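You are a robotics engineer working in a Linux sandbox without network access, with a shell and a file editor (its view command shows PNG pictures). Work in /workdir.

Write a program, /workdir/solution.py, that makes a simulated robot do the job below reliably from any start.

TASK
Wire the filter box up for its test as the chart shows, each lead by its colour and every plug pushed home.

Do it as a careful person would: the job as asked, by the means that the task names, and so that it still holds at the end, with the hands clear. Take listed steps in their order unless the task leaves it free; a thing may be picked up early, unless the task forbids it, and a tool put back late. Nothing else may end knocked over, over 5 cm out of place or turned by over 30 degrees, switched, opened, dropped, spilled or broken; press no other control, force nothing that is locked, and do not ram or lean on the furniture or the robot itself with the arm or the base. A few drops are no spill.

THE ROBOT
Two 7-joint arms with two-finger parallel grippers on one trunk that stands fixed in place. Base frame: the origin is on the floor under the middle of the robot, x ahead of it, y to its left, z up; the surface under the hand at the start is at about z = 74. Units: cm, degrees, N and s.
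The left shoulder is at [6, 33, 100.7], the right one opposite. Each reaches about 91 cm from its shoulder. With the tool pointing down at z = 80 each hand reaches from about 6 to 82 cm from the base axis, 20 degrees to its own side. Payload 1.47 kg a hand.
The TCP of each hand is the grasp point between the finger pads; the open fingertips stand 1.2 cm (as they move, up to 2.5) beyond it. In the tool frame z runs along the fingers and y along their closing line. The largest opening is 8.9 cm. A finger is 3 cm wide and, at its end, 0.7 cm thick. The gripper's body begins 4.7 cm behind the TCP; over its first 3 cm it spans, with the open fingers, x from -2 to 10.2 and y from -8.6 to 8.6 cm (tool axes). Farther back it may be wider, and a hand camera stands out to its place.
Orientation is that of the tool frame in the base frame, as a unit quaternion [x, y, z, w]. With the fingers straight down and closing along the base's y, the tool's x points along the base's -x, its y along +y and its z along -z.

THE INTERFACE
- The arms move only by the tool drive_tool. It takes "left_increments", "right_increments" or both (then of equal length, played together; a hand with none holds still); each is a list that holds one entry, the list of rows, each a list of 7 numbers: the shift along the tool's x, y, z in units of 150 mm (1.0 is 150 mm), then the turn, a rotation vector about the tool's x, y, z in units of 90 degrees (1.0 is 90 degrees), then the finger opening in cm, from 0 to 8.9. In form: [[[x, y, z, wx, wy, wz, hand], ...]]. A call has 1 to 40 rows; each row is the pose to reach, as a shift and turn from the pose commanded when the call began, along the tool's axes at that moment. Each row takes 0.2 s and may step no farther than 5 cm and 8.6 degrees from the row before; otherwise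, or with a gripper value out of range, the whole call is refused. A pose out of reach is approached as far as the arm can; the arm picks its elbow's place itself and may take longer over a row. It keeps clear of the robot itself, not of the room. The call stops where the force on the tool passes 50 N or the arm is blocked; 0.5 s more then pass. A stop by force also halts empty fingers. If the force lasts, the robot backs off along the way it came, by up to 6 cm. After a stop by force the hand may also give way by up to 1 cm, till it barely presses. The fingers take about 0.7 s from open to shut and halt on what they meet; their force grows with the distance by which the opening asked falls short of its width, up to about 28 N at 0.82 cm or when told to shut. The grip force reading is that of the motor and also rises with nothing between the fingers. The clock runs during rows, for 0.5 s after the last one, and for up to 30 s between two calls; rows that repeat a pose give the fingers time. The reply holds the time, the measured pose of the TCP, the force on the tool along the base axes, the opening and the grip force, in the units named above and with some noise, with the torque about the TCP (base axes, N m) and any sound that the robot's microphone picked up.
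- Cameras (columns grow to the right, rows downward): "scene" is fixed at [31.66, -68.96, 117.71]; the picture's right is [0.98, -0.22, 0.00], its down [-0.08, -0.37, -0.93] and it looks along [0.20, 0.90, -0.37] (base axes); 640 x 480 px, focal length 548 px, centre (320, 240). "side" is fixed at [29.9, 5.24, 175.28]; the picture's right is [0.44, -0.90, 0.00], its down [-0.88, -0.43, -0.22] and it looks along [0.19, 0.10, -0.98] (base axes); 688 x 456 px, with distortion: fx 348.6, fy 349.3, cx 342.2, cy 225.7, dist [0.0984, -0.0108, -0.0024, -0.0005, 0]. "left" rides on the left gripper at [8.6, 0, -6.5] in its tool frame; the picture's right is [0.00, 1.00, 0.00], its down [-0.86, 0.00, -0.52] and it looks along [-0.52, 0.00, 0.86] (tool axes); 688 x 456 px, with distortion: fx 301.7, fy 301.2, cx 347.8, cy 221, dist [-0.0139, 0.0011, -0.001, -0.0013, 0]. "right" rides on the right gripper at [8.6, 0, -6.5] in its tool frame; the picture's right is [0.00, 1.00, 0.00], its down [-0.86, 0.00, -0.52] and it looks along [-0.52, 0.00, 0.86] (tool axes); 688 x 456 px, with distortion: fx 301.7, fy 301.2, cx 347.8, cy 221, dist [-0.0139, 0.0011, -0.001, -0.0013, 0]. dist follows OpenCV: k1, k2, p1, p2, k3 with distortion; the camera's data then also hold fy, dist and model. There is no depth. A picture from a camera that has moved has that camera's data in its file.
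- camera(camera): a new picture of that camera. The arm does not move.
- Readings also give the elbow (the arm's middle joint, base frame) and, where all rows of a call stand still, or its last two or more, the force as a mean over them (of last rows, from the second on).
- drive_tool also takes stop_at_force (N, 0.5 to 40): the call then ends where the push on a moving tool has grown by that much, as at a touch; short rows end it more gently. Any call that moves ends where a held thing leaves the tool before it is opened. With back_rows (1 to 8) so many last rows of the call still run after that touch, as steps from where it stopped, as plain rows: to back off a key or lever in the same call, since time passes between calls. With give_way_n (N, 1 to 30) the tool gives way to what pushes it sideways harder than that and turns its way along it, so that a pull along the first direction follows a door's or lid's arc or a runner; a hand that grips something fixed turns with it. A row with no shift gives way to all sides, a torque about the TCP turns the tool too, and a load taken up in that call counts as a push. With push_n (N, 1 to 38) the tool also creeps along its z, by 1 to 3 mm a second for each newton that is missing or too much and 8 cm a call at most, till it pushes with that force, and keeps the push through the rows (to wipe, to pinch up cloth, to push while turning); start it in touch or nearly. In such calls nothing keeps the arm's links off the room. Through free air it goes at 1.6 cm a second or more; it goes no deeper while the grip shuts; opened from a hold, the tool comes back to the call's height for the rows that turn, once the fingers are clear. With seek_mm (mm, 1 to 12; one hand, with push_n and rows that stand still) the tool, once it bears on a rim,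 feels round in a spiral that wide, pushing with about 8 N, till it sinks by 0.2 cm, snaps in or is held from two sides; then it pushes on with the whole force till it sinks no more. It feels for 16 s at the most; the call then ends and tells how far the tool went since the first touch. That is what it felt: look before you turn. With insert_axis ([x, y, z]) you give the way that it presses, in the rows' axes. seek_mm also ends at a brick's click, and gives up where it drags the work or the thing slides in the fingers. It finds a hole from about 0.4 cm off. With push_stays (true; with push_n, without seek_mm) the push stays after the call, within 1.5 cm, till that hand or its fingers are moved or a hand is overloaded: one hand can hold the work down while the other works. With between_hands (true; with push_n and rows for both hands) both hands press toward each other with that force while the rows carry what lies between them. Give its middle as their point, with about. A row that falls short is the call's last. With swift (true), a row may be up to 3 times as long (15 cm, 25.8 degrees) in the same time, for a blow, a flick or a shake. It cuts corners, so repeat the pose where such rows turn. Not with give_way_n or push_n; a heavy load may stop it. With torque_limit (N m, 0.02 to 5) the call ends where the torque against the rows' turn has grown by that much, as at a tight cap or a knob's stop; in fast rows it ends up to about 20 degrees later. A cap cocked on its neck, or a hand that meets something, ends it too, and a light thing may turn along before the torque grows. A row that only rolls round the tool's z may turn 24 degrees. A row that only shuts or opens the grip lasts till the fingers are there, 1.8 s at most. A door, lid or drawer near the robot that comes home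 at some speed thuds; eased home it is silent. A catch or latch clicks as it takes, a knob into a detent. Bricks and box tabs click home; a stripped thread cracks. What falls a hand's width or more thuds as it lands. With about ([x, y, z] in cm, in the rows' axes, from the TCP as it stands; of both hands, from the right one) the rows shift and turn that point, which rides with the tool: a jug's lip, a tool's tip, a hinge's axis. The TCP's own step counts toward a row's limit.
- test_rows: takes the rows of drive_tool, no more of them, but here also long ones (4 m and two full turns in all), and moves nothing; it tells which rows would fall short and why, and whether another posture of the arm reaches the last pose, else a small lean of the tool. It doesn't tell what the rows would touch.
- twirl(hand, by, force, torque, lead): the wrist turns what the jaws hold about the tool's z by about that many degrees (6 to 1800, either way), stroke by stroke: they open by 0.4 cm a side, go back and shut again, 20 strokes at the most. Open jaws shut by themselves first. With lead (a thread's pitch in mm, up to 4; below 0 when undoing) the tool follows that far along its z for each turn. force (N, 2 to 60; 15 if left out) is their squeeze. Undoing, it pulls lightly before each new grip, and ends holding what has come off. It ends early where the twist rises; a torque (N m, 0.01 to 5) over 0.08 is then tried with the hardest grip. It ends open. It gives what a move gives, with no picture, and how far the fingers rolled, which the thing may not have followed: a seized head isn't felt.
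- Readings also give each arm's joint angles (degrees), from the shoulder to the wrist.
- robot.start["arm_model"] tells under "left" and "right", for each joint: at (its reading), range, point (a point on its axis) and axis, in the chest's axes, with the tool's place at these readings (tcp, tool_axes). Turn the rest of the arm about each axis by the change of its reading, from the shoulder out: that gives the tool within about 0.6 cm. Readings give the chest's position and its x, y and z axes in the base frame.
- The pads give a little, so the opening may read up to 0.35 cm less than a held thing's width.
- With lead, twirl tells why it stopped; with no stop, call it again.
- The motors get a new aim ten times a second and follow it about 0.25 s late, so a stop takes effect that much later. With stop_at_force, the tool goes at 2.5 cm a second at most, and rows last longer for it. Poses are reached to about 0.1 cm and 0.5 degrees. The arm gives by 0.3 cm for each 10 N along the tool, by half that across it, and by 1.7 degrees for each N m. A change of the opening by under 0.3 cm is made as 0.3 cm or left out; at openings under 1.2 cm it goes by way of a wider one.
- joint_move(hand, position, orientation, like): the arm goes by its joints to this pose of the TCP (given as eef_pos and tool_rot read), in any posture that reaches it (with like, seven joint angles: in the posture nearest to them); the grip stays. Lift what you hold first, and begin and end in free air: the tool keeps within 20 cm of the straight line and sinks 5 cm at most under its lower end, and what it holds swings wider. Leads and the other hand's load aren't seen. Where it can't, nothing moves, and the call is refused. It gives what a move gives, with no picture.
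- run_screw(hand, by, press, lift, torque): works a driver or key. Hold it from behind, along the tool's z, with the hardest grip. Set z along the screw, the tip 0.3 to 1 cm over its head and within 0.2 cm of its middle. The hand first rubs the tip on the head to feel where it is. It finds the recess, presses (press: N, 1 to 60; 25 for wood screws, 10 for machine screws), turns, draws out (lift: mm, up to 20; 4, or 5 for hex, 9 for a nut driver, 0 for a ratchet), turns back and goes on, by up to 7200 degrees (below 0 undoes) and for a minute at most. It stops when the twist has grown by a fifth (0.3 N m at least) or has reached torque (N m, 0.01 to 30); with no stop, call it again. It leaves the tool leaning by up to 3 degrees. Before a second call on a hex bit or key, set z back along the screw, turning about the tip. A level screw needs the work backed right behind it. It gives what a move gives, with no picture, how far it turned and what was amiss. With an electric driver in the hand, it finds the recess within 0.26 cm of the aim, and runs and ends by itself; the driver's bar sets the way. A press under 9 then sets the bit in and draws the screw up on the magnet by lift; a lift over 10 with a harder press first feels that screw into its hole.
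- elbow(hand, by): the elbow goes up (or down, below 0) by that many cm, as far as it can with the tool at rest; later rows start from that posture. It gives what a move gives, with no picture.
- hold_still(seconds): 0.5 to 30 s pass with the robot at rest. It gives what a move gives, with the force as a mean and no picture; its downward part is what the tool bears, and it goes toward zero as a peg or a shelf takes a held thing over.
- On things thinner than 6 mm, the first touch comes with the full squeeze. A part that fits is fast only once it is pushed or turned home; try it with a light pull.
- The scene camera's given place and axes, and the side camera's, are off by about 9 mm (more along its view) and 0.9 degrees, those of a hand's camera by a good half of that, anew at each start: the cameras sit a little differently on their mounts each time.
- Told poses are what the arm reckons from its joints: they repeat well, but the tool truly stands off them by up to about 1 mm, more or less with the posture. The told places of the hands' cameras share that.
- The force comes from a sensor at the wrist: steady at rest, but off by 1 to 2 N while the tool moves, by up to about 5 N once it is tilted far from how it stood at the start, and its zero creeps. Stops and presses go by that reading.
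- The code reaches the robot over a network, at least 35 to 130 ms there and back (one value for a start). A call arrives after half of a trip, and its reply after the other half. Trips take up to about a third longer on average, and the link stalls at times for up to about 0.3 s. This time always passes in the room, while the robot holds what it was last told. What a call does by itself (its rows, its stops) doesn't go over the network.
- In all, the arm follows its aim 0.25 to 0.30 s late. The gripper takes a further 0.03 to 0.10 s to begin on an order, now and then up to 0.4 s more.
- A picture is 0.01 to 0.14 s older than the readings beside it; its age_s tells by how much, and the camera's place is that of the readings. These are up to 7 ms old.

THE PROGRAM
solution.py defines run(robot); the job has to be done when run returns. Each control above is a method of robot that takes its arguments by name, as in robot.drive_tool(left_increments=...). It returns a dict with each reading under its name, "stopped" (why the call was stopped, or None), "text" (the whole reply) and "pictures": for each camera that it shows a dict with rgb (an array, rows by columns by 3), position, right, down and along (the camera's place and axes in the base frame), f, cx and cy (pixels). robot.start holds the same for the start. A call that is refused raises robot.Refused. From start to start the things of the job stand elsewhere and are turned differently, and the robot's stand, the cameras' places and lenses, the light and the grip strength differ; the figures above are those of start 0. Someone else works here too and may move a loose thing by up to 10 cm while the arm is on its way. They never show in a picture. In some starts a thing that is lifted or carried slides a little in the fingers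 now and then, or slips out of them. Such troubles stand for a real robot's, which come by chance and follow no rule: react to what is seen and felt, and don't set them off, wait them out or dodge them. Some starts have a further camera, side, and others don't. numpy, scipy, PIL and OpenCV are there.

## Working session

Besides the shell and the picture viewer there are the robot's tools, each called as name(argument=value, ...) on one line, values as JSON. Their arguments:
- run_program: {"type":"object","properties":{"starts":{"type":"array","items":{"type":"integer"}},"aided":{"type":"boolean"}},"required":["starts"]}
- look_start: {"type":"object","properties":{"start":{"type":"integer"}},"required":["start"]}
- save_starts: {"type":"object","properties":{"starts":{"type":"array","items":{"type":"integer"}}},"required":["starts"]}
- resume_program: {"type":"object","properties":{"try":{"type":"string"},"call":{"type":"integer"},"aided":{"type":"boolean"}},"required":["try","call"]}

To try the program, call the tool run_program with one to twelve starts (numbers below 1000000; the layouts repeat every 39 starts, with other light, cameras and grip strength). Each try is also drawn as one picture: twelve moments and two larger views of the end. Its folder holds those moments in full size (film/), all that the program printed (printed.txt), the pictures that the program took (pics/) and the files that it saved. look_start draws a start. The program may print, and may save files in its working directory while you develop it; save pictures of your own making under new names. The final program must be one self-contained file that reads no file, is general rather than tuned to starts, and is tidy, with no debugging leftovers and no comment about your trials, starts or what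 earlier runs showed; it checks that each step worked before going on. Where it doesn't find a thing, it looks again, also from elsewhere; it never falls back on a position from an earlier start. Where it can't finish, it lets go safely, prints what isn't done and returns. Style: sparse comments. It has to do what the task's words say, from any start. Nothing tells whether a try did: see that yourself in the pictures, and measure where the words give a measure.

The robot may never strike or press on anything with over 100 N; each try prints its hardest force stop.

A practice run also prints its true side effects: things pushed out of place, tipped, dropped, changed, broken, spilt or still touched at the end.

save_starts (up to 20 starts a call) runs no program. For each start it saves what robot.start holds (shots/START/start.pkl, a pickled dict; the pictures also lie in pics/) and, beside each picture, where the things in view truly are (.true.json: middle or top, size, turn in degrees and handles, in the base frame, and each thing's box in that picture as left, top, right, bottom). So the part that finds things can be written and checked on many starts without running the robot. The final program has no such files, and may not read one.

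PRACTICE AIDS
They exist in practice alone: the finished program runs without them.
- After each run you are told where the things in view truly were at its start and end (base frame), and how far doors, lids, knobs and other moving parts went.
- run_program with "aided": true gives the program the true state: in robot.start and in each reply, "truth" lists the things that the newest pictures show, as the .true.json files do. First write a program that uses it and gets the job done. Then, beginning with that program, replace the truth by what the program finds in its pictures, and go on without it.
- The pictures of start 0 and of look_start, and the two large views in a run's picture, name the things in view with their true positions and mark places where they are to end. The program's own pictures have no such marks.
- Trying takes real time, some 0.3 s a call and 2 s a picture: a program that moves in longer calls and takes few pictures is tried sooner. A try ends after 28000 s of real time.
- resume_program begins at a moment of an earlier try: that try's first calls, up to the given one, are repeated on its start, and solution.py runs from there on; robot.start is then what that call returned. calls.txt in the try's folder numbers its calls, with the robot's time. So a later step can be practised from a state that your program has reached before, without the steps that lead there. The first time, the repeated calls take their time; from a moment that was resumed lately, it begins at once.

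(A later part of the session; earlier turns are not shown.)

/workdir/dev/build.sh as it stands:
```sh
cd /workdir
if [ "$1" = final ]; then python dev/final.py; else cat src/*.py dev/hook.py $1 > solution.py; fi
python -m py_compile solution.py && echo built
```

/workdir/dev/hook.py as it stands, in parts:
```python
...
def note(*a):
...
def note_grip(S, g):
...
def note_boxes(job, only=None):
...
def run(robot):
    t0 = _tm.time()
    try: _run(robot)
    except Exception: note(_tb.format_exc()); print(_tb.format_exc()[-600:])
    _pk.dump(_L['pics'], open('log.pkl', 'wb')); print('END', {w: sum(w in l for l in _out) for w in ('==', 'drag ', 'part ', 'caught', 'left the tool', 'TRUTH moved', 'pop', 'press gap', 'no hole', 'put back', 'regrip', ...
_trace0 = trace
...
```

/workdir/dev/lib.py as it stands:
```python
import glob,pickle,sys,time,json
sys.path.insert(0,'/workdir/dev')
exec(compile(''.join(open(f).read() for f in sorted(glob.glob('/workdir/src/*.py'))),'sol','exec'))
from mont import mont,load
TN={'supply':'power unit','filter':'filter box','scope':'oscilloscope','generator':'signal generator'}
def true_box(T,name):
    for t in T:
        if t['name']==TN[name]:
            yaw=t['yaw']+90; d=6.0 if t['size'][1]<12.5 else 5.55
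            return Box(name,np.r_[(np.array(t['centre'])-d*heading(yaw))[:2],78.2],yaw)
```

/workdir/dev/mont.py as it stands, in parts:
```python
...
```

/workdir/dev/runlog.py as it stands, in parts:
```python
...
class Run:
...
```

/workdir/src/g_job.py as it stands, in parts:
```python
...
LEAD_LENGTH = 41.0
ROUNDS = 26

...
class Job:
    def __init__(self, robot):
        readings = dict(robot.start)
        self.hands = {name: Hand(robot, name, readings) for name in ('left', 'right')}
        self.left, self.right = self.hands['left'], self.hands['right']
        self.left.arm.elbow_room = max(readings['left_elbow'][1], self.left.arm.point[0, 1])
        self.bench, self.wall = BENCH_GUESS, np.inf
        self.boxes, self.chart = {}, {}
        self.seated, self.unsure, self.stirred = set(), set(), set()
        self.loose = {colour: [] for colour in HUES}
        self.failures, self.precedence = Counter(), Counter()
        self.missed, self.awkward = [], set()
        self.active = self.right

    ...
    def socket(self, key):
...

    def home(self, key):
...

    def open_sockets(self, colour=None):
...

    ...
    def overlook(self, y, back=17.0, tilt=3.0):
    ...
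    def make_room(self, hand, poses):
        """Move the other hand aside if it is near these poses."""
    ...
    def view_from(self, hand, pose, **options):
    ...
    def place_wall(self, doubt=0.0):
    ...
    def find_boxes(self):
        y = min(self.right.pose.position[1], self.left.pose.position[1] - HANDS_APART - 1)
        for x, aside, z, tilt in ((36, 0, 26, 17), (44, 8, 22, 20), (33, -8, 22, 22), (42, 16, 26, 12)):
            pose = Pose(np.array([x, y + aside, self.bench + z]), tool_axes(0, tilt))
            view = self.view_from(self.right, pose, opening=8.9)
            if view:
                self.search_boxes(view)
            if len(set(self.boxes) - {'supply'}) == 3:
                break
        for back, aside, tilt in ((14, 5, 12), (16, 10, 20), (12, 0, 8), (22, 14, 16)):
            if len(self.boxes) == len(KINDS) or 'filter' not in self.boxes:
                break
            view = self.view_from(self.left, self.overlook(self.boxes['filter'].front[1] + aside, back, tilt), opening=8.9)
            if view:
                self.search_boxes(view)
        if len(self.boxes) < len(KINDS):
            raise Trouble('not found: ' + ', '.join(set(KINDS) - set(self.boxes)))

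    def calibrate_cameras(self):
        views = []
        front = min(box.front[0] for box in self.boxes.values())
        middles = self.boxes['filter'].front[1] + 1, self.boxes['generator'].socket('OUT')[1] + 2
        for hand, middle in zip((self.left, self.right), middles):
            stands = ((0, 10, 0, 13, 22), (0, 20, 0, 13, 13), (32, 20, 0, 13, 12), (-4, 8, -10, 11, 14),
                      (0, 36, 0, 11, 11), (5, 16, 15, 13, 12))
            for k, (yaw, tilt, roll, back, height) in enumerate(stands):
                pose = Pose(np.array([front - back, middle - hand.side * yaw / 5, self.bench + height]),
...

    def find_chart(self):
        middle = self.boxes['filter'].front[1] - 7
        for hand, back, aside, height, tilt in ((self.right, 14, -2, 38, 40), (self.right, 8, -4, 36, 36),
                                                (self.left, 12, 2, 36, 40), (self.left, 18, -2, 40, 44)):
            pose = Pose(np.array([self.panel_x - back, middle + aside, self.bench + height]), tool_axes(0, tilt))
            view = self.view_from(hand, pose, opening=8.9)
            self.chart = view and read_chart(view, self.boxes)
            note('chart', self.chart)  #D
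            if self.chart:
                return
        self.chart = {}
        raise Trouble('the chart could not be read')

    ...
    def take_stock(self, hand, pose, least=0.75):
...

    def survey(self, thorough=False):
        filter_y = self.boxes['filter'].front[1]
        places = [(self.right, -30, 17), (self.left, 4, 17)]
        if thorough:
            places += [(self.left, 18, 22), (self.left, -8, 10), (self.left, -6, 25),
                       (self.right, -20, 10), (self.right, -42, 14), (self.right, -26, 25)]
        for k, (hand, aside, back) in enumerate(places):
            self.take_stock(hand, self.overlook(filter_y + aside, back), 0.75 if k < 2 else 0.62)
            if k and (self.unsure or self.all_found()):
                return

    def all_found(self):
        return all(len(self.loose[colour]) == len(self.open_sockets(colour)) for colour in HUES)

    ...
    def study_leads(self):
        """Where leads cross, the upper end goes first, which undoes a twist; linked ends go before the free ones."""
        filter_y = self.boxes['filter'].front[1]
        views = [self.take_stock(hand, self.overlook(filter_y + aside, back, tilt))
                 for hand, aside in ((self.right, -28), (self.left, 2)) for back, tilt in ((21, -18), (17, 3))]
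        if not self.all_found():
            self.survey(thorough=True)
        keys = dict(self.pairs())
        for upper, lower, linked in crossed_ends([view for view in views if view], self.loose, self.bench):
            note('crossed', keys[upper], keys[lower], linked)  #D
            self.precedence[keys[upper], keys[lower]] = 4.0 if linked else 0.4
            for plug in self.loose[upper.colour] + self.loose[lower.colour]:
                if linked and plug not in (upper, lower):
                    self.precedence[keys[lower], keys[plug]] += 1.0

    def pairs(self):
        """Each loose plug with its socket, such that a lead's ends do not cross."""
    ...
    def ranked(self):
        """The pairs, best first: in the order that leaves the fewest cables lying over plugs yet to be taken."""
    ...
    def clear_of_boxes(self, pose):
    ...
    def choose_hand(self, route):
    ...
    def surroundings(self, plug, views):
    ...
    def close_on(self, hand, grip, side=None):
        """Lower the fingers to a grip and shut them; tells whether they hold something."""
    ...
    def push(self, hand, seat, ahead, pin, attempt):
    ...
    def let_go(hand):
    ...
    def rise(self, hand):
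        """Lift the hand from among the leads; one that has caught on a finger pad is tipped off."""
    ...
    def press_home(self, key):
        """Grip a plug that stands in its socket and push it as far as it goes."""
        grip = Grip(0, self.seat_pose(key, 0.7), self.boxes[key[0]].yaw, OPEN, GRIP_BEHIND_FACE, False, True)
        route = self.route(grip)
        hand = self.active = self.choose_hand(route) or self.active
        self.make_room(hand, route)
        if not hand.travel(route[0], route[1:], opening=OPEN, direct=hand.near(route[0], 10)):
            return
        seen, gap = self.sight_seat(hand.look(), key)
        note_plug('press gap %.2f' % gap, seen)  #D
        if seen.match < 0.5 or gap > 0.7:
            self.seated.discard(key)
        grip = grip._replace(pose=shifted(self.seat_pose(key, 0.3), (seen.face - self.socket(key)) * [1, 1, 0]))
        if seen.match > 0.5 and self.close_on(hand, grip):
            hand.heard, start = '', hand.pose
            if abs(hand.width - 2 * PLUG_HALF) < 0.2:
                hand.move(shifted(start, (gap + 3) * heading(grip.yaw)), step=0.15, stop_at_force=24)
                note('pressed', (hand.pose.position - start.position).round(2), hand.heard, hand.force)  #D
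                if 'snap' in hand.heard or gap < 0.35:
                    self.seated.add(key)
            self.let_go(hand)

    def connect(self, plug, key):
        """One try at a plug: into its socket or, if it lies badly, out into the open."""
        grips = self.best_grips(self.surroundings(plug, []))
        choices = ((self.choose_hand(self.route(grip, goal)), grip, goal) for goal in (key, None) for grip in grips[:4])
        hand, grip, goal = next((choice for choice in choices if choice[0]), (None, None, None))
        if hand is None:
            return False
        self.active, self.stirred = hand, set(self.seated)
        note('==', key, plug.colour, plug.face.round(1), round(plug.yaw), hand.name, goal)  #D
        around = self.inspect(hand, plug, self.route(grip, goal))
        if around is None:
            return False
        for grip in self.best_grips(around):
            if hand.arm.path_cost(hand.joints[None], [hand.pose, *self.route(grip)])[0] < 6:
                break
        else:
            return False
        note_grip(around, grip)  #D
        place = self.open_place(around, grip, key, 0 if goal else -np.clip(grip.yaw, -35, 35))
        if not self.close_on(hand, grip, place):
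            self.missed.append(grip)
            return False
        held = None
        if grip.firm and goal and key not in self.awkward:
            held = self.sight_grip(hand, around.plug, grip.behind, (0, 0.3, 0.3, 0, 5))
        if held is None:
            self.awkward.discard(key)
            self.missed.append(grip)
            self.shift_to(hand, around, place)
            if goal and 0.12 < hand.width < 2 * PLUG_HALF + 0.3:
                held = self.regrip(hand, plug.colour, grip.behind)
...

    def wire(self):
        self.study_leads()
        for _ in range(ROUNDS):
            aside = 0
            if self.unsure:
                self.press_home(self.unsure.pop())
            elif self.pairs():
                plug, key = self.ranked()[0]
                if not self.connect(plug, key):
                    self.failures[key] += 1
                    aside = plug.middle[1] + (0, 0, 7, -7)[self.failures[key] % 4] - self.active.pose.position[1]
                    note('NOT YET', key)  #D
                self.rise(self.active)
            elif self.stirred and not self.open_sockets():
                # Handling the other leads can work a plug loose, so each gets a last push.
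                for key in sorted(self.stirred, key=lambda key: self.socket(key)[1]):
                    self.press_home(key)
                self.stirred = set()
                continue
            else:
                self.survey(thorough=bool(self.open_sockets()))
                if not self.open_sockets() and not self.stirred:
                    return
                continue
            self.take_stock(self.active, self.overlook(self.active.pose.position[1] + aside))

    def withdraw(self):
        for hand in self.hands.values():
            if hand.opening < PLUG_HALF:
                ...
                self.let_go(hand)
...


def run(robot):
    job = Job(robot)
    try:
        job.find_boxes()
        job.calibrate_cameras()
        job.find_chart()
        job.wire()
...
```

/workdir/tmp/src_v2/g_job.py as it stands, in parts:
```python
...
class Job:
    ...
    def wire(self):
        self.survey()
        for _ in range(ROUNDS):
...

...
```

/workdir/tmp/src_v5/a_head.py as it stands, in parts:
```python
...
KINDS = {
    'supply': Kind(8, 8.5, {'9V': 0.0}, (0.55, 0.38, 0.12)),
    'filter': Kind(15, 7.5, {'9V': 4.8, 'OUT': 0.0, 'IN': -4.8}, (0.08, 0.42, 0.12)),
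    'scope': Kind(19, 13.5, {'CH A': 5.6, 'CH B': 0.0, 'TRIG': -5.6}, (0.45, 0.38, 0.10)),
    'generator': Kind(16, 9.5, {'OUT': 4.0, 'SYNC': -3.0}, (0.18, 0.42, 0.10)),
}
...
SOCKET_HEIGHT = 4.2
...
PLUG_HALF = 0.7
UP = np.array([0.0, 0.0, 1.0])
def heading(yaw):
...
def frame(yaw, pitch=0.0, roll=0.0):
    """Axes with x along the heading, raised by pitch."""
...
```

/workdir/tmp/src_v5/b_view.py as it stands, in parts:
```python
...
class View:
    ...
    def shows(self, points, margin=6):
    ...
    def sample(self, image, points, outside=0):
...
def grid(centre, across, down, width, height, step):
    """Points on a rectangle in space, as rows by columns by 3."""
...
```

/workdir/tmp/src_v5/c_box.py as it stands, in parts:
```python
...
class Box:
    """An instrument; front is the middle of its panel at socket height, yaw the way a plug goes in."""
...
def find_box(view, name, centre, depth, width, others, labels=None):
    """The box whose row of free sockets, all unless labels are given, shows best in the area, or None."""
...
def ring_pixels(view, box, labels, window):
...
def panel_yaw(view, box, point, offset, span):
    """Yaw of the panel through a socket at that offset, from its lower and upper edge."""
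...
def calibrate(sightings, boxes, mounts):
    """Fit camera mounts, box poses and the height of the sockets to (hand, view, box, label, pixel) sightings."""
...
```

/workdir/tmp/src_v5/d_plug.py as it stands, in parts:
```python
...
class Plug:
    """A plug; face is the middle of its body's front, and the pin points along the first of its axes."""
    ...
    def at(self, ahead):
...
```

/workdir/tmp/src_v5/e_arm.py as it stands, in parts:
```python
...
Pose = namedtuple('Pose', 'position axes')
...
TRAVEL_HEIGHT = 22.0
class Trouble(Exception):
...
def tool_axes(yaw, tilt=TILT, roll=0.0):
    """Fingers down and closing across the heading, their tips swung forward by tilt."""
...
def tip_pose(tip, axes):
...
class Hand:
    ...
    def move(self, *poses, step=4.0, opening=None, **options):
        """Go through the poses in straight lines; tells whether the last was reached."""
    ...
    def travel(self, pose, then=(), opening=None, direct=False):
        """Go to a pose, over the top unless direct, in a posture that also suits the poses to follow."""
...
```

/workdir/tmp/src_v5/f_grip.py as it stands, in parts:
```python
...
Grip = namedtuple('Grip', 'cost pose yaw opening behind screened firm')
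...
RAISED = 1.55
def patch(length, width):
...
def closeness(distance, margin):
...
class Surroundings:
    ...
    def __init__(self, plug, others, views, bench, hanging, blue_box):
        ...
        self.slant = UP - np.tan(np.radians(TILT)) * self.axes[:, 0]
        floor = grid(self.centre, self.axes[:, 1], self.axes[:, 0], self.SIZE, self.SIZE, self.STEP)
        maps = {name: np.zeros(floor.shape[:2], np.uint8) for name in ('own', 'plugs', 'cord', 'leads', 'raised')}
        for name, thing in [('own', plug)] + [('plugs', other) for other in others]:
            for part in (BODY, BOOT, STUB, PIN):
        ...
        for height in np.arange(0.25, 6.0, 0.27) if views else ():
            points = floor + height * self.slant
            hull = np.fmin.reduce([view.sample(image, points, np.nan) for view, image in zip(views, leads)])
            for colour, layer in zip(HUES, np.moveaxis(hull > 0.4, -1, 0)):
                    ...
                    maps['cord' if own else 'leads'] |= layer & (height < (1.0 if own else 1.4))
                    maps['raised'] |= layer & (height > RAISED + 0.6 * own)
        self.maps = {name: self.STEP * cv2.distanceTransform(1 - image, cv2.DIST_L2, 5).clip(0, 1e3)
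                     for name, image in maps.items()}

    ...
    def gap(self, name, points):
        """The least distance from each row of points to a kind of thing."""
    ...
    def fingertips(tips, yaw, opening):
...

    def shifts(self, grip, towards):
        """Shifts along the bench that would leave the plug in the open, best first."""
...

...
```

View /workdir/tmp/v3.png

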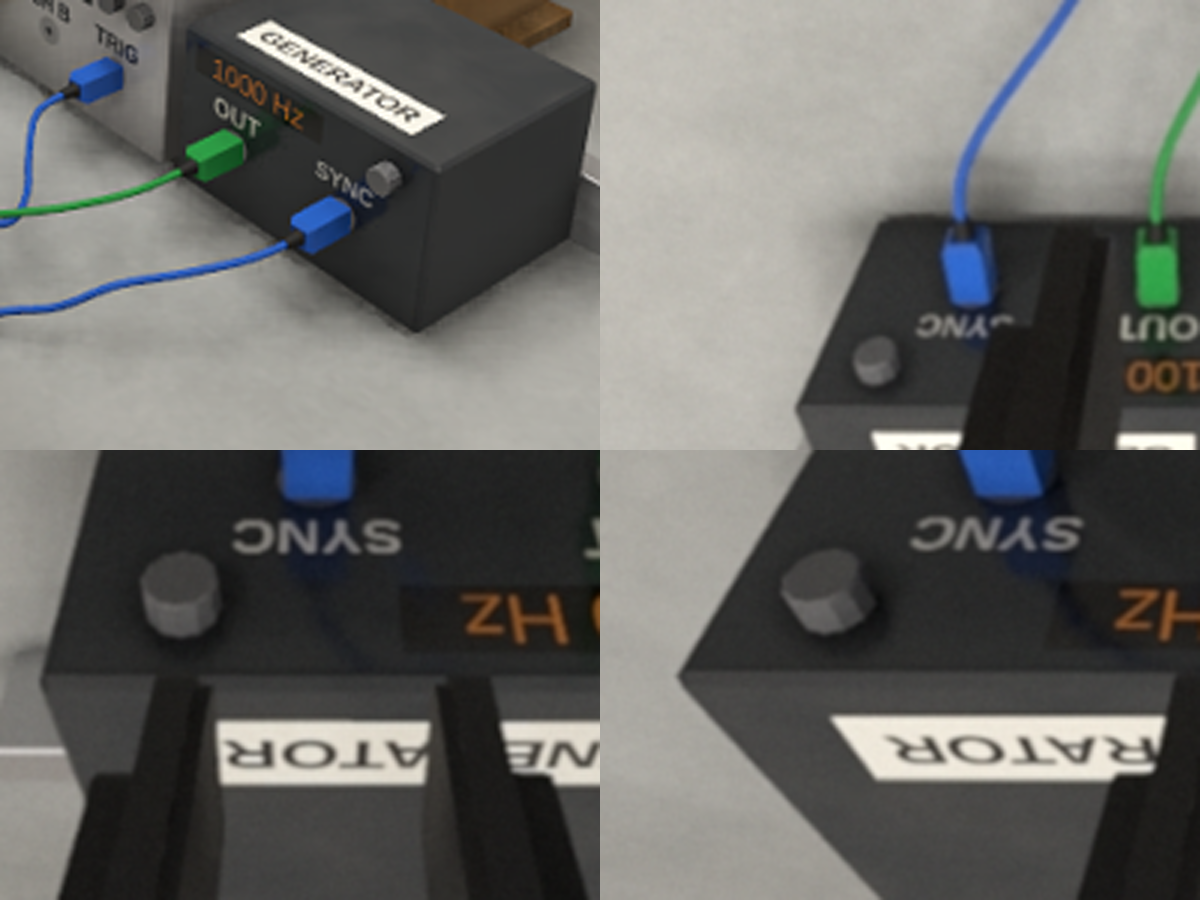

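View /workdir/tmp/v2.png

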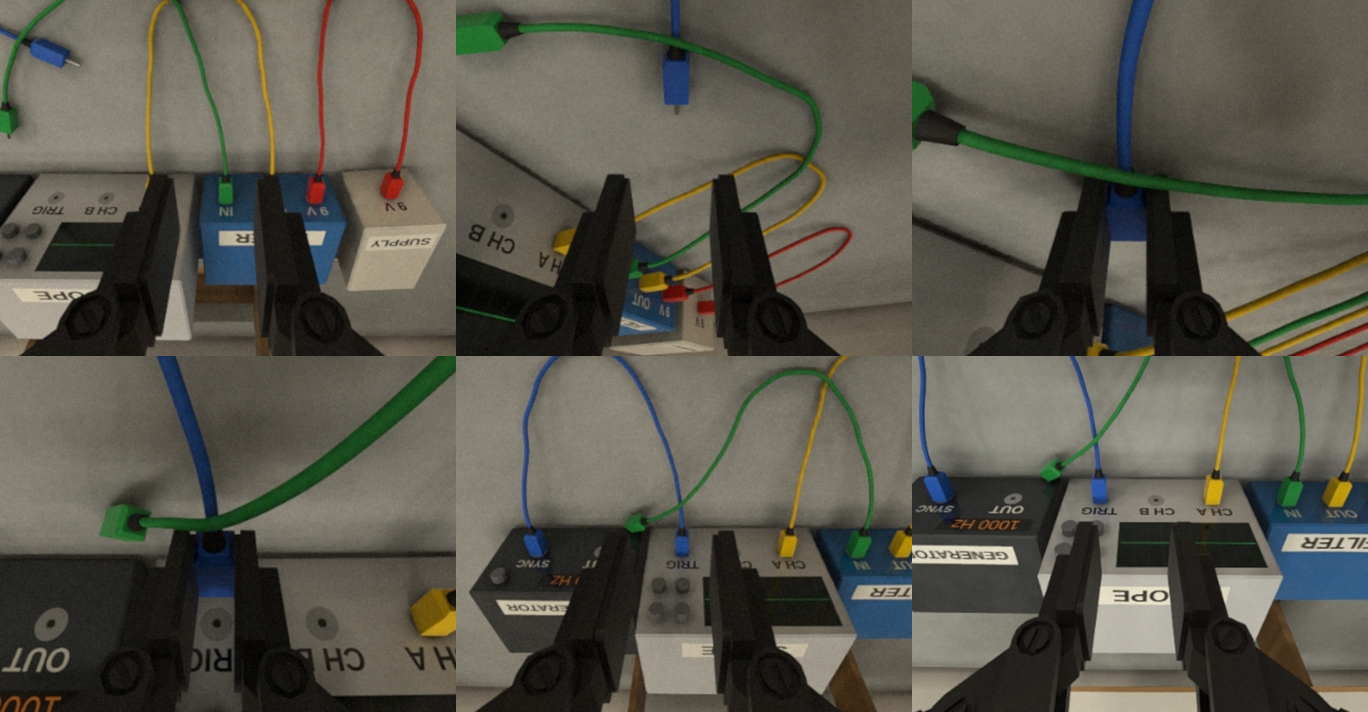

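```bash
cd /workdir && cat dev/runlog.py; ls runs | awk -F_ '{print $1}' | uniq -c | tr '\n' ' '; nproc; grep -h " cal " runs/0{26,28,29,31,32}*/notes.txt | cut -c1-40 | awk '{print $1,$3,$4,$5,$6,$7}' | tr '\n' ';'
```

```text
import pickle, glob, os, sys, numpy as np, cv2
from lib import *
class Run:
    def __init__(s, d):
        s.d = glob.glob('/workdir/runs/%s*' % d)[0] if not os.path.isdir(d) else d
        s.meta = pickle.load(open(s.d + '/log.pkl', 'rb'))
        fs = [f for f in glob.glob(s.d + '/pics/*.png') if not os.path.basename(f).startswith('000_')]
        s.files = sorted(fs, key=lambda f: int(os.path.basename(f).split('_')[0]))
    def img(s, k): return cv2.imread(s.files[k])
    def view(s, k):
        p = dict(s.meta[k]); p['rgb'] = s.img(k)[..., ::-1]
        class H: width = p['w']; pose = Pose(*p['pose'])
        return View(p, p['mount'], p['white'], Hand.fingers(H))
def montage(ims, cols, path, flip=False):
    ims = [cv2.rotate(i, cv2.ROTATE_180) if flip else i for i in ims]
    while len(ims) % cols: ims.append(np.zeros_like(ims[0]))
    cv2.imwrite(path, np.vstack([np.hstack(ims[i:i + cols]) for i in range(0, len(ims), cols)]))
if __name__ == '__main__':
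    r = Run(sys.argv[1]); ks = [int(a) for a in sys.argv[2:]]
    ims = []
    for k in ks:
        im = cv2.rotate(r.img(k), cv2.ROTATE_180) if False else r.img(k)
        cv2.putText(im, str(k), (5, 22), 0, 0.8, (255, 0, 255), 2); ims.append(im)
    montage(ims, 2 if len(ims) > 1 else 1, '/workdir/tmp/m.png')
      1 003       1 004       1 005       1 006       1 007       1 008       3 009       1 010       1 011       1 012       4 013       6 014       8 015       1 016       8 017       8 018      10 019       1 020       1 021       1 022       6 023       1 024       1 025      11 026       1 027      10 028       6 029       1 030      12 031      12 032 2
[34|12] 69 [0.48 0.92 1.22] {'left':;[35|12] 71 [0.44 1.4 1.79] {'left':;[28|12] 72 [0.21 0.43 0.91] {'left':;[29|12] 70 [0.85 1.53 3.67] {'left':;[35|12] 70 [0.39 1.41 2.03] {'left':;[36|12] 74 [0.3 0.64 1. ];[34|13] 68 [0.22 0.5 0.92] {'left':;[38|12] 73 [0.4 0.97 1.37] {'left':;[34|12] 72 [0.19 0.39 0.68] {'left':;[33|12] 67 [0.22 0.42 0.68] {'left':;[32|12] 71 [0.24 0.56 0.76] {'left':;[36|12] 72 [0.54 1.18 1.8 ];[35|12] 69 [0.2 0.42 0.74] {'left':;[37|13] 70 [0.38 0.92 2.19] {'left':;[37|12] 74 [0.19 0.41 0.76] {'left':;[32|13] 68 [0.39 0.92 1.9 ];[29|12] 72 [0.52 1.06 2.82] {'left':;[30|12] 69 [0.32 1.11 1.69] {'left':;[36|12] 75 [0.24 0.92 1.43] {'left':;[30|12] 77 [0.51 1.38 2.7 ];[32|12] 74 [0.27 0.43 1.35] {'left':;[36|12] 68 [0.39 0.87 1.33] {'left':;[35|13] 70 [0.28 0.62 1.64] {'left':;[34|12] 71 [0.2 0.38 1.53] {'left':;[43|13] 73 [0.25 0.62 1.17] {'left':;[31|12] 70 [0.19 0.3 1.3 ];[32|13] 69 [0.27 0.48 1. ];[28|13] 70 [0.23 0.56 0.92] {'left':;[37|12] 68 [0.25 0.57 1.11] {'left':;[39|13] 69 [0.26 0.7 1.39] {'left':;[56|15] 68 [0.13 0.31 0.52] {'left':;[31|12] 69 [0.31 0.57 0.74] {'left':;[34|13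] 70 [0.4 1.63 2.19] {'left':;[37|12] 68 [0.25 0.51 1.34] {'left':;[34|12] 73 [0.4 0.86 1.55] {'left':;[35|12] 71 [0.31 0.53 0.76] {'left':;[32|13] 73 [0.24 0.53 0.98] {'left':;[32|13] 70 [0.29 0.66 0.86] {'left':;[42|12] 70 [0.17 0.36 0.59] {'left':;[56|15] 70 [0.2 0.38 0.65] {'left':;[36|12] 71 [0.24 0.6 0.75] {'left':;[28|13] 70 [0.27 0.52 0.91] {'left':;[29|12] 50 [ 0.62 5.03 16.51];[42|13] 71 [0.19 0.41 1.32] {'left':;[38|12] 71 [0.26 0.55 0.7 ];[41|12] 74 [0.28 0.69 2.77] {'left':;[39|13] 73 [0.57 1.67 3.71] {'left':;[31|13] 72 [0.22 0.4 0.84] {'left':;[31|12] 73 [0.2 0.53 1.31] {'left':;[38|13] 70 [0.44 1.7 3.21] {'left':;[32|12] 73 [0.33 0.74 1.23] {'left':;
```

```bash
cd /workdir && python - <<'E'
p='src/g_job.py'
s=open(p).read()
old=s[s.index("    def calibrate_cameras(self):"):s.index("    def find_chart(self):")]
new='''    def view_panels(self):
        views = []
        front = min(box.front[0] for box in self.boxes.values())
        middles = self.boxes['filter'].front[1] + 1, self.boxes['generator'].socket('OUT')[1] + 2
        for hand, middle in zip((self.left, self.right), middles):
            stands = ((0, 10, 0, 13, 22), (0, 20, 0, 13, 13), (32, 20, 0, 13, 12), (-4, 8, -10, 11, 14),
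                      (0, 36, 0, 11, 11), (5, 16, 15, 13, 12))
            for k, (yaw, tilt, roll, back, height) in enumerate(stands):
                pose = Pose(np.array([front - back, middle - hand.side * yaw / 5, self.bench + height]),
                            tool_axes(hand.side * yaw, tilt, hand.side * roll))
                view = self.view_from(hand, pose, opening=8.9, direct=k > 0)
                if view:
                    views.append((hand.name, view))
        return views

    def calibrate_cameras(self, views):
        """Fit the cameras' mounts and the boxes' places to the pictures; tells whether they agree."""
        mounts = {name: hand.mount for name, hand in self.hands.items()}
        for rough in (True, False):
            # While places are rough, a socket could be taken for its neighbour, so only whole rows count.
            shown = [(hand, view, find_box(view, name, box.front, 9, box.kind.width + 9, ()) if rough else box)
                     for hand, view in views for name, box in self.boxes.items()]
            sightings = [(hand, view, box.name, label, pixel) for hand, view, box in shown if box
                         for label, pixel in ring_pixels(view, box, box.kind.sockets, 2.5).items()]
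            if len(sightings) < 12:
                return False
            misses = calibrate(sightings, self.boxes, mounts)
            calibrate([s for s, miss in zip(sightings, misses) if miss < 3], self.boxes, mounts)
        note('cal', len(sightings), np.percentile(misses, [50, 90, 100]).round(2), mounts)  #D
        good = [sighting for sighting, miss in zip(sightings, misses) if miss < 3]
        if (len(good) < 0.85 * len(sightings) or {s[2] for s in good} != set(KINDS)
                or any(len({s[1] for s in good if s[0] == name}) < 4 for name in self.hands)):
            return False
        self.bench = self.boxes['filter'].front[2] - SOCKET_HEIGHT
        self.place_wall()
        for name, hand in self.hands.items():
            strip = grid(np.array([self.panel_x - 10, hand.pose.position[1], self.bench]), heading(90), heading(0), 40, 14, 0.5)
            hand.white = np.median(np.concatenate([view.sample(view.rgb, strip)[view.shows(strip)]
                                                   for side, view in views if side == name]), 0)
            hand.mount, hand.high = mounts[name], self.bench + TRAVEL_HEIGHT
        supply = self.boxes['supply']
        supply.yaw = np.median([panel_yaw(view, supply, supply.front, 0, 30) for _, view in views[:5]])
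        note_boxes(self)  #D
        return True

    def take_bearings(self):
        for _ in range(3):
            self.boxes = {}
            if self.find_boxes() and self.calibrate_cameras(self.view_panels()):
                return
        raise Trouble('the instruments could not be located')

'''
s=s.replace(old,new)
s=s.replace('''        if len(self.boxes) < len(KINDS):
            raise Trouble('not found: ' + ', '.join(set(KINDS) - set(self.boxes)))
''','''        return len(self.boxes) == len(KINDS)
''')
s=s.replace('''        job.find_boxes()
        job.calibrate_cameras()
''','''        job.take_bearings()
''')
open(p,'w').write(s)
E
cat dev/lib.py; cat > dev/t8.py <<'E'
import sys,re,time,glob
from runlog import *
import lib
def case(d, seed):
    r=Run(d); txt=open(d+'/notes.txt').read()
    found={m[1]:(int(m[0]),np.array(m[2].split(),float),float(m[3])) for m in re.findall(r'\[\d+\|(\d+)\] found (\w+) \[([^]]*)\] (-?\d+)',txt)}
    last=int(re.search(r'\|(\d+)\] cal',txt)[1]); first=max(v[0] for v in found.values())+1
    ref={m[0]:np.array(m[1].split(),float) for m in re.findall(r'\] box (\w+) \[([^]]*)\]',txt)[:4]}
    views=[(r.meta[k]['cam'],r.view(k)) for k in range(first,last+1)]
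    rng=np.random.default_rng(seed)
    class H:
        def __init__(s,y): s.mount=np.zeros(6); s.pose=Pose(np.array([0,y,0]),None); s.arm=s; s.point=np.zeros((7,3))
    job=Job.__new__(Job); job.hands={n:H([r.meta[k]['pose'][0][1] for k in range(first,last+1) if r.meta[k]['cam']==n][-1]) for n in ('left','right')}; job.left=job.hands['left']
    sh=rng.uniform(-3.5,3.5,2)*(seed>0)
    job.boxes={n:Box(n,(ref[n] if seed and '2003' not in d else v[1])+np.r_[sh+rng.uniform(-1,1,2)*(seed>0),0]*('2003' not in d),v[2]) for n,v in found.items()}
    t=time.time(); ok=job.calibrate_cameras(views)
    err=max(np.linalg.norm(job.boxes[n].front-ref[n]) for n in ref)
    return ok,round(err,2),round(time.time()-t,1),job
for d in sorted(sum([glob.glob('/workdir/runs/%s*'%a) for a in sys.argv[1:]],[])):
    out=[case(d,s) for s in (0,1+hash(d)%1000)]
    print(d[-13:],[o[:3] for o in out], *( [(n,b.front.round(2)) for n,b in out[0][3].boxes.items()] if out[0][1]>0.2 else []))
E
cd dev && (python t8.py 032 028 > ../tmp/o1.txt 2>&1 & python t8.py 031 026 > ../tmp/o2.txt 2>&1; wait); cat ../tmp/o1.txt ../tmp/o2.txt | grep -v -E "^(cal|box)" | cut -c1-260
```

```text
import glob,pickle,sys,time,json
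sys.path.insert(0,'/workdir/dev')
exec(compile(''.join(open(f).read() for f in sorted(glob.glob('/workdir/src/*.py'))),'sol','exec'))
from mont import mont,load
TN={'supply':'power unit','filter':'filter box','scope':'oscilloscope','generator':'signal generator'}
def true_box(T,name):
    for t in T:
        if t['name']==TN[name]:
            yaw=t['yaw']+90; d=6.0 if t['size'][1]<12.5 else 5.55
            return Box(name,np.r_[(np.array(t['centre'])-d*heading(yaw))[:2],78.2],yaw)
Traceback (most recent call last):
  File "/workdir/dev/t8.py", line 20, in <module>
    out=[case(d,s) for s in (0,1+hash(d)%1000)]
         ~~~~^^^^^
  File "/workdir/dev/t8.py", line 16, in case
    t=time.time(); ok=job.calibrate_cameras(views)
                      ~~~~~~~~~~~~~~~~~~~~~^^^^^^^
  File "sol", line 1036, in calibrate_cameras
NameError: name 'note' is not defined. Did you mean: 'None'?
Traceback (most recent call last):
  File "/workdir/dev/t8.py", line 20, in <module>
    out=[case(d,s) for s in (0,1+hash(d)%1000)]
         ~~~~^^^^^
  File "/workdir/dev/t8.py", line 16, in case
    t=time.time(); ok=job.calibrate_cameras(views)
                      ~~~~~~~~~~~~~~~~~~~~~^^^^^^^
  File "sol", line 1036, in calibrate_cameras
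NameError: name 'note' is not defined. Did you mean: 'None'?
```

```bash
cd /workdir/dev && cat >> lib.py <<'E'
def note(*a): pass
note_boxes=note_plug=note_loose=note_socket=note_grip=note
E
(python t8.py 032 028 > ../tmp/o1.txt 2>&1 & python t8.py 031 026 > ../tmp/o2.txt 2>&1; wait); cat ../tmp/o1.txt ../tmp/o2.txt | sed 's/np.float64//g' | cut -c1-260
```

```text
/028_start780 [(True, (0.01), 2.7), (True, (0.01), 2.9)]
/028_start781 [(True, (0.01), 2.3), (True, (0.01), 2.8)]
/028_start782 [(True, (0.01), 2.4), (True, (0.01), 2.4)]
/028_start783 [(True, (0.01), 2.4), (True, (0.01), 2.8)]
/028_start784 [(True, (0.01), 2.5), (True, (0.01), 2.1)]
/028_start786 [(True, (0.01), 1.7), (True, (0.01), 1.9)]
/028_start787 [(True, (0.01), 2.1), (True, (0.01), 2.5)]
/028_start788 [(True, (0.01), 2.1), (True, (0.01), 2.3)]
/028_start790 [(True, (0.01), 2.4), (True, (0.01), 2.9)]
/028_start794 [(True, (0.01), 2.3), (True, (0.01), 3.0)]
032_start1181 [(True, (0.01), 2.4), (True, (0.01), 2.6)]
032_start2001 [(True, (0.01), 2.8), (True, (0.01), 2.9)]
032_start2002 [(True, (0.01), 2.3), (True, (0.01), 2.7)]
032_start2003 [(True, (3.7), 2.3), (True, (3.7), 2.0)] ('scope', array([67.02,  6.08, 78.27])) ('filter', array([66.97, 24.07, 78.27])) ('generator', array([ 67.11, -12.41,  78.27])) ('supply', array([66.92, 36.6 , 78.27]))
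032_start2004 [(True, (0.01), 2.2), (True, (0.01), 2.5)]
032_start2005 [(True, (0.01), 2.7), (True, (0.01), 3.0)]
032_start2006 [(True, (0.0), 2.0), (True, (0.01), 2.4)]
032_start2007 [(True, (0.02), 2.6), (True, (0.12), 2.5)]
032_start2008 [(True, (0.01), 2.3), (True, (0.01), 2.5)]
032_start2009 [(True, (0.01), 2.2), (True, (0.01), 2.5)]
/032_start782 [(True, (0.01), 2.3), (True, (0.01), 2.0)]
/032_start786 [(True, (0.01), 2.3), (True, (0.01), 2.6)]
s/026_start18 [(True, (0.0), 2.6), (True, (0.0), 2.8)]
s/026_start23 [(True, (0.01), 2.6), (True, (0.0), 2.9)]
s/026_start25 [(True, (0.01), 2.4), (True, (0.01), 3.1)]
s/026_start28 [(True, (0.01), 2.6), (True, (0.01), 3.0)]
s/026_start29 [(True, (0.01), 2.5), (True, (0.01), 1.7)]
s/026_start30 [(True, (0.01), 2.3), (True, (0.01), 2.7)]
s/026_start33 [(True, (0.01), 2.3), (True, (0.01), 2.4)]
s/026_start34 [(True, (0.01), 2.5), (True, (0.01), 2.5)]
s/026_start37 [(True, (0.01), 2.6), (True, (0.01), 2.8)]
/026_start395 [(True, (0.01), 2.0), (True, (0.01), 2.5)]
ns/026_start9 [(True, (0.01), 2.7), (True, (0.01), 3.1)]
031_start1173 [(True, (0.01), 2.1), (True, (0.01), 2.5)]
031_start1175 [(True, (0.01), 2.4), (True, (0.01), 2.8)]
031_start1178 [(True, (0.01), 1.9), (True, (0.01), 2.2)]
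031_start1181 [(True, (0.01), 2.0), (True, (0.01), 2.5)]
031_start1182 [(True, (0.01), 2.2), (True, (0.01), 2.4)]
031_start1183 [(True, (0.0), 1.9), (True, (0.0), 2.7)]
031_start1185 [(True, (0.01), 2.3), (True, (0.01), 2.3)]
031_start1186 [(True, (0.01), 2.3), (True, (0.01), 2.7)]
031_start1187 [(True, (0.01), 2.3), (True, (0.01), 2.5)]
031_start1190 [(True, (0.0), 2.1), (True, (0.0), 2.2)]
031_start1197 [(True, (0.01), 2.1), (True, (0.01), 2.3)]
031_start1203 [(True, (0.01), 2.3), (True, (0.01), 2.4)]
```

```bash
cd /workdir && python - <<'E'
p='src/f_grip.py'
s=open(p).read()
s=s.replace('''        floor = grid(self.centre, self.axes[:, 1], self.axes[:, 0], self.SIZE, self.SIZE, self.STEP)
        maps = {name: np.zeros(floor.shape[:2], np.uint8) for name in ('own', 'plugs', 'cord', 'leads', 'raised')}
''','''        self.floor = grid(self.centre, self.axes[:, 1], self.axes[:, 0], self.SIZE, self.SIZE, self.STEP)
        maps = {name: np.zeros(self.floor.shape[:2], np.uint8)
                for name in ('own', 'plugs', 'cord', 'leads', 'raised', 'pinchable', 'foreign')}
''')
s=s.replace("            points = floor + height * self.slant\n","            points = self.floor + height * self.slant\n")
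s=s.replace('''                    maps['raised'] |= layer & (height > RAISED + 0.6 * own)
''','''                    maps['raised'] |= layer & (height > RAISED + 0.6 * own)
                    maps['pinchable' if own else 'foreign'] |= layer & (height < 3.0 or not own)
''')
s=s.replace('''    def shifts(self, grip, towards):''','''    def cord_grips(self, shunned):
        """Ways to pinch the plug's lead, best first: near the plug, clear of other things and of the shunned points."""
        tips, opening = self.floor[self.maps['pinchable'] == 0][::5], 3.5
        base = np.linalg.norm(tips - self.centre, axis=1) / 8
        for point in shunned:
            base += 3 * closeness(np.linalg.norm((tips - point)[:, :2], axis=1), 5.0)
        grips = []
        for yaw in range(-60, 61, 15) if len(tips) else ():
            fingers, jaws = self.fingertips(tips, yaw, opening), tips[:, None] + patch(2.8, opening) @ frame(yaw).T
            costs = (base + abs(yaw) / 60 + sum(2 * closeness(self.gap(name, fingers), 1.5) for name in ('pinchable', 'raised'))
                     + sum(5 * closeness(self.gap(name, np.hstack([fingers, jaws])), 0.8) for name in ('plugs', 'foreign')))
            grips += [Grip(cost, tip_pose(tip + 0.52 * UP, tool_axes(yaw)), yaw, opening, 0.0, False, False)
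                      for cost, tip in zip(costs, tips) if cost < 6]
        return sorted(grips, key=lambda grip: grip.cost)

    def shifts(self, grip, towards):''')
open(p,'w').write(s)

p='src/g_job.py'
s=open(p).read()
s=s.replace("ROUNDS = 26","ROUNDS = 34")
s=s.replace('''        self.missed, self.awkward = [], set()
''','''        self.missed, self.awkward, self.last_seen = [], set(), {}
''')
s=s.replace('''    def wire(self):''','''    def draw_out(self, key, place):
        """For a plug that hangs, hides or defies the grip: pinch its lead near that place and draw it into the open."""
        colour = self.chart[key]
        spot = Plug(colour, [min(place[0], self.panel_x - 3), place[1], self.bench + PLUG_HALF], frame(0))
        hand = self.active = self.choose_hand([tip_pose(spot.at(-6) + z * UP, tool_axes(0)) for z in (8, 0)]) or self.active
        self.stirred = set(self.seated)
        views = [self.view_from(hand, Pose(spot.face + [-back, aside, 19], tool_axes(0, 0)), opening=8.9)
                 for back, aside in ((3, -8), (12, 0), (3, 8))]
        shunned = [grip.pose.position for grip in self.missed if not grip.behind]
        shunned += [self.home(other).at(-back) for other in self.seated if self.chart[other] == colour for back in (5, 9, 13)]
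        around = self.surroundings(spot, [view for view in views if view])
        grip = next((grip for grip in around.cord_grips(shunned) if self.clear_of_boxes(grip.pose)), None)
        note('draw out', key, spot.face.round(1), hand.name, grip and (grip.pose.position.round(1), grip.yaw))  #D
        if grip is None:
            return
        note_grip(around, grip._replace(cost=grip.cost + 0.3))  #D
        route = self.route(grip)
        self.make_room(hand, route)
        if hand.travel(route[0], route[1:], opening=grip.opening) and self.close_on(hand, grip):
            pull = [-9 if grip.pose.position[0] > self.panel_x - 21 else 9, 0, 0.3]
            hand.move(Pose(grip.pose.position + pull, tool_axes(grip.yaw / 2)), step=0.5, stop_at_force=6)
            note('drawn', (hand.pose.position - grip.pose.position).round(1), hand.width, hand.force)  #D
            self.let_go(hand)
        else:
            self.missed.append(grip)

    def attend(self, plug, key):
        """One go at a socket, whose plug may be missing; returns where to look afterwards."""
        failures = self.failures[key]
        if plug is None:
            self.draw_out(key, self.socket(key) if failures % 2 else self.last_seen.get(key, self.socket(key)))
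        elif failures % 4 == 3:
            self.draw_out(key, plug.face)
        else:
            self.connect(plug, key)
        self.rise(self.active)
        if key in self.seated:
            return self.active.pose.position[1]
        note('NOT YET', key)  #D
        self.failures[key] += 1
        return (plug.middle if plug else self.active.pose.position)[1] + (0, 7, -7, 0)[failures % 4]

    def wire(self):''')
old=s[s.index("        for _ in range(ROUNDS):"):s.index("    def withdraw(self):")]
new='''        for _ in range(ROUNDS):
            if not self.unsure and not self.pairs():
                if not self.open_sockets():
                    # Handling the other leads can work a plug loose, so each gets a last push.
                    for key in sorted(self.stirred, key=lambda key: self.socket(key)[1]):
                        self.press_home(key)
                    self.stirred = set()
                self.survey(thorough=bool(self.open_sockets()))
            if not self.open_sockets():
                return
            self.last_seen.update((key, plug.face) for plug, key in self.pairs())
            if self.unsure:
                self.press_home(self.unsure.pop())
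                y = self.active.pose.position[1]
            else:
                y = self.attend(*(self.ranked()[0] if self.pairs() else (None, self.open_sockets()[0])))
            self.take_stock(self.active, self.overlook(y))

'''
s=s.replace(old,new)
s=s.replace('''        if hand is None:
            return False
        self.active, self.stirred''','''        if hand is None:
            return
        self.active, self.stirred''')
s=s.replace('''        if around is None:
            return False
''','''        if around is None:
            return
''')
s=s.replace('''        else:
            return False
        note_grip''','''        else:
            return
        note_grip''')
s=s.replace('''            self.missed.append(grip)
            return False
        held = None''','''            self.missed.append(grip)
            return
        held = None''')
s=s.replace('''        self.let_go(hand)
        return key in self.seated
''','''        self.let_go(hand)
''')
open(p,'w').write(s)
E
sed -i "s/'BOX MOVED', 'GONE', 'seek')/'BOX MOVED', 'GONE', 'seek', 'draw out', 'drawn')/" dev/hook.py
sed -n '/def connect/,$p' src/g_job.py; cat dev/faults.py; cat tmp/exph.py | head -40
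```

```text
    def connect(self, plug, key):
        """One try at a plug: into its socket or, if it lies badly, out into the open."""
        grips = self.best_grips(self.surroundings(plug, []))
        choices = ((self.choose_hand(self.route(grip, goal)), grip, goal) for goal in (key, None) for grip in grips[:4])
        hand, grip, goal = next((choice for choice in choices if choice[0]), (None, None, None))
        if hand is None:
            return
        self.active, self.stirred = hand, set(self.seated)
        note('==', key, plug.colour, plug.face.round(1), round(plug.yaw), hand.name, goal)  #D
        around = self.inspect(hand, plug, self.route(grip, goal))
        if around is None:
            return
        for grip in self.best_grips(around):
            if hand.arm.path_cost(hand.joints[None], [hand.pose, *self.route(grip)])[0] < 6:
                break
        else:
            return
        note_grip(around, grip)  #D
        place = self.open_place(around, grip, key, 0 if goal else -np.clip(grip.yaw, -35, 35))
        if not self.close_on(hand, grip, place):
            self.missed.append(grip)
            return
        held = None
        if grip.firm and goal and key not in self.awkward:
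            held = self.sight_grip(hand, around.plug, grip.behind, (0, 0.3, 0.3, 0, 5))
        if held is None:
            self.awkward.discard(key)
            self.missed.append(grip)
            self.shift_to(hand, around, place)
            if goal and 0.12 < hand.width < 2 * PLUG_HALF + 0.3:
                held = self.regrip(hand, plug.colour, grip.behind)
        taken = hand.pose
        if held and self.insert(hand, held, key):
            self.seated.add(key)
            self.loose[plug.colour].remove(around.plug)
        elif held and hand.width > PLUG_HALF:
            self.awkward.add(key)
            self.put_back(hand, taken)
        self.let_go(hand)

    def draw_out(self, key, place):
        """For a plug that hangs, hides or defies the grip: pinch its lead near that place and draw it into the open."""
        colour = self.chart[key]
        spot = Plug(colour, [min(place[0], self.panel_x - 3), place[1], self.bench + PLUG_HALF], frame(0))
        hand = self.active = self.choose_hand([tip_pose(spot.at(-6) + z * UP, tool_axes(0)) for z in (8, 0)]) or self.active
        self.stirred = set(self.seated)
        views = [self.view_from(hand, Pose(spot.face + [-back, aside, 19], tool_axes(0, 0)), opening=8.9)
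                 for back, aside in ((3, -8), (12, 0), (3, 8))]
        shunned = [grip.pose.position for grip in self.missed if not grip.behind]
        shunned += [self.home(other).at(-back) for other in self.seated if self.chart[other] == colour for back in (5, 9, 13)]
        around = self.surroundings(spot, [view for view in views if view])
        grip = next((grip for grip in around.cord_grips(shunned) if self.clear_of_boxes(grip.pose)), None)
        note('draw out', key, spot.face.round(1), hand.name, grip and (grip.pose.position.round(1), grip.yaw))  #D
        if grip is None:
            return
        note_grip(around, grip._replace(cost=grip.cost + 0.3))  #D
        route = self.route(grip)
        self.make_room(hand, route)
        if hand.travel(route[0], route[1:], opening=grip.opening) and self.close_on(hand, grip):
            pull = [-9 if grip.pose.position[0] > self.panel_x - 21 else 9, 0, 0.3]
            hand.move(Pose(grip.pose.position + pull, tool_axes(grip.yaw / 2)), step=0.5, stop_at_force=6)
            note('drawn', (hand.pose.position - grip.pose.position).round(1), hand.width, hand.force)  #D
            self.let_go(hand)
        else:
            self.missed.append(grip)

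    def attend(self, plug, key):
        """One go at a socket, whose plug may be missing; returns where to look afterwards."""
        failures = self.failures[key]
        if plug is None:
            self.draw_out(key, self.socket(key) if failures % 2 else self.last_seen.get(key, self.socket(key)))
        elif failures % 4 == 3:
            self.draw_out(key, plug.face)
        else:
            self.connect(plug, key)
        self.rise(self.active)
        if key in self.seated:
            return self.active.pose.position[1]
        note('NOT YET', key)  #D
        self.failures[key] += 1
        return (plug.middle if plug else self.active.pose.position)[1] + (0, 7, -7, 0)[failures % 4]

    def wire(self):
        self.study_leads()
        for _ in range(ROUNDS):
            if not self.unsure and not self.pairs():
                if not self.open_sockets():
                    # Handling the other leads can work a plug loose, so each gets a last push.
                    for key in sorted(self.stirred, key=lambda key: self.socket(key)[1]):
                        self.press_home(key)
                    self.stirred = set()
                self.survey(thorough=bool(self.open_sockets()))
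            if not self.open_sockets():
                return
            self.last_seen.update((key, plug.face) for plug, key in self.pairs())
            if self.unsure:
                self.press_home(self.unsure.pop())
                y = self.active.pose.position[1]
            else:
                y = self.attend(*(self.ranked()[0] if self.pairs() else (None, self.open_sockets()[0])))
            self.take_stock(self.active, self.overlook(y))

    def withdraw(self):
        for hand in self.hands.values():
            if hand.opening < PLUG_HALF:
                self.lower(hand, self.bench + PLUG_HALF + FINGER_REACH)
                self.let_go(hand)
            hand.move(raised(hand.pose, hand.high))


def run(robot):
    job = Job(robot)
    try:
        job.take_bearings()
        job.find_chart()
        job.wire()
    except (Trouble, robot.Refused) as trouble:
        print('Stopped:', trouble)
    job.withdraw()
    missing = ['%s %s' % key for key in job.open_sockets()] if job.chart else ['all']
    if missing:
        print('Not plugged in:', ', '.join(missing))


# ---- injected faults (development only)
import random as _rnd
_F = {'carries': 0, 'connects': 0, 'grips': 0}
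_carry0, _connect0, _close0, _run1 = Job.carry, Job.connect, Job.close_on, run
def _carry1(self, hand, pose):
    _F['carries'] += 1
    if _F['carries'] in _F['drop'] and hand.width > 0.7:
        level = self.bench + SOCKET_HEIGHT + 5
        path = between([hand.pose, raised(hand.pose, level), raised(pose, level), pose], 1.5, 7.0)
        hand.move(*path[:_F['rng'].randint(3, len(path))], step=1.6, stop_at_force=7)
        hand.stay(4, opening=2.6); hand.stay(3, opening=0.0)
        note('FAULT drop', hand.pose.position, hand.width)
        return False
    return _carry0(self, hand, pose)
def _connect1(self, plug, key):
    _F['connects'] += 1; rng = _F['rng']
    if _F['connects'] == _F['plug']:
        by = rng.uniform(3, 10) * heading(rng.uniform(90, 270)); k = self.loose[plug.colour].index(plug)
        self.loose[plug.colour] = [Plug(p.colour, p.face + by, p.axes, p.match) for p in self.loose[plug.colour]]
        plug = self.loose[plug.colour][k]
        note('FAULT plug', by)
    if key[0] in ('supply', 'generator') and _F['box'] and not any(k[0] == key[0] for k in self.seated) and rng.random() < 0.6:
        _F['box'] = False; box = self.boxes[key[0]]
        by = rng.uniform(2, 8) * heading(rng.uniform(0, 100) * (-1 if key[0] == 'supply' else 1))
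        box.front = box.front + by; box.yaw += rng.uniform(-10, 10)
        note('FAULT box', key[0], by)
    return _connect0(self, plug, key)
def _close1(self, hand, grip, side=None):
    _F['grips'] += 1; rng = _F['rng']
    if _F['grips'] == _F['grip'] and side is not None:
        by = rng.uniform(1, 4) * heading(rng.uniform(70, 290)); grip = grip._replace(pose=shifted(grip.pose, by))
        note('FAULT grip', by)
    return _close0(self, hand, grip, side)
Job.carry, Job.connect, Job.close_on = _carry1, _connect1, _close1
def run(robot):
    rng = _F['rng'] = _rnd.Random(int(np.asarray(robot.start['pictures']['scene']['rgb'], float).sum()))
    _F.update(drop=rng.sample(range(1, 10), 2), plug=rng.randint(1, 9), grip=rng.randint(1, 9), box=True)
    _run1(robot)

def note(*a): print(*a)
def trace(h, r): pass
class H(Hand):
    def __init__(s, robot, R, name='right', opening=2.8):
        s.robot, s.name, s.readings, s.side = robot, name, R, (-1 if name == 'right' else 1)
        s.opening, s.heard = opening, ''
    def go(s, *poses, step=0.5, **o):
        return s.drive(s.rows(between([s.pose, *poses], step, 7.0)), **o)
    def shot(s, tag, pic=True):
        if pic: s.robot.camera(camera=s.name); s.robot.camera(camera='scene')
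        print(tag, s.pose.position.round(2), s.force, s.readings[s.name + '_ft_torque'], s.width, s.readings[s.name + '_grasp_force'], s.readings.get('stopped'))
```

```bash
cd /workdir && python - <<'E'
p='src/g_job.py'
s=open(p).read()
old=s[s.index("    def survey(self"):s.index("    def all_found")]
new='''    def survey(self):
        """Look over the bench, from more places and less strictly as long as a plug is missing."""
        places = ((self.right, -30, 17), (self.left, 4, 17), (self.left, 18, 22), (self.left, -8, 10),
                  (self.left, -6, 25), (self.right, -20, 10), (self.right, -42, 14), (self.right, -26, 25))
        for k, (hand, aside, back) in enumerate(places):
            self.take_stock(hand, self.overlook(self.boxes['filter'].front[1] + aside, back), 0.75 if k < 2 else 0.62)
            if k and (self.unsure or self.all_found()):
                return

'''
s=s.replace(old,new)
s=s.replace("self.survey(thorough=True)","self.survey()").replace("self.survey(thorough=bool(self.open_sockets()))","self.survey()")
open(p,'w').write(s)
E
bash dev/build.sh
```

```text
built
```

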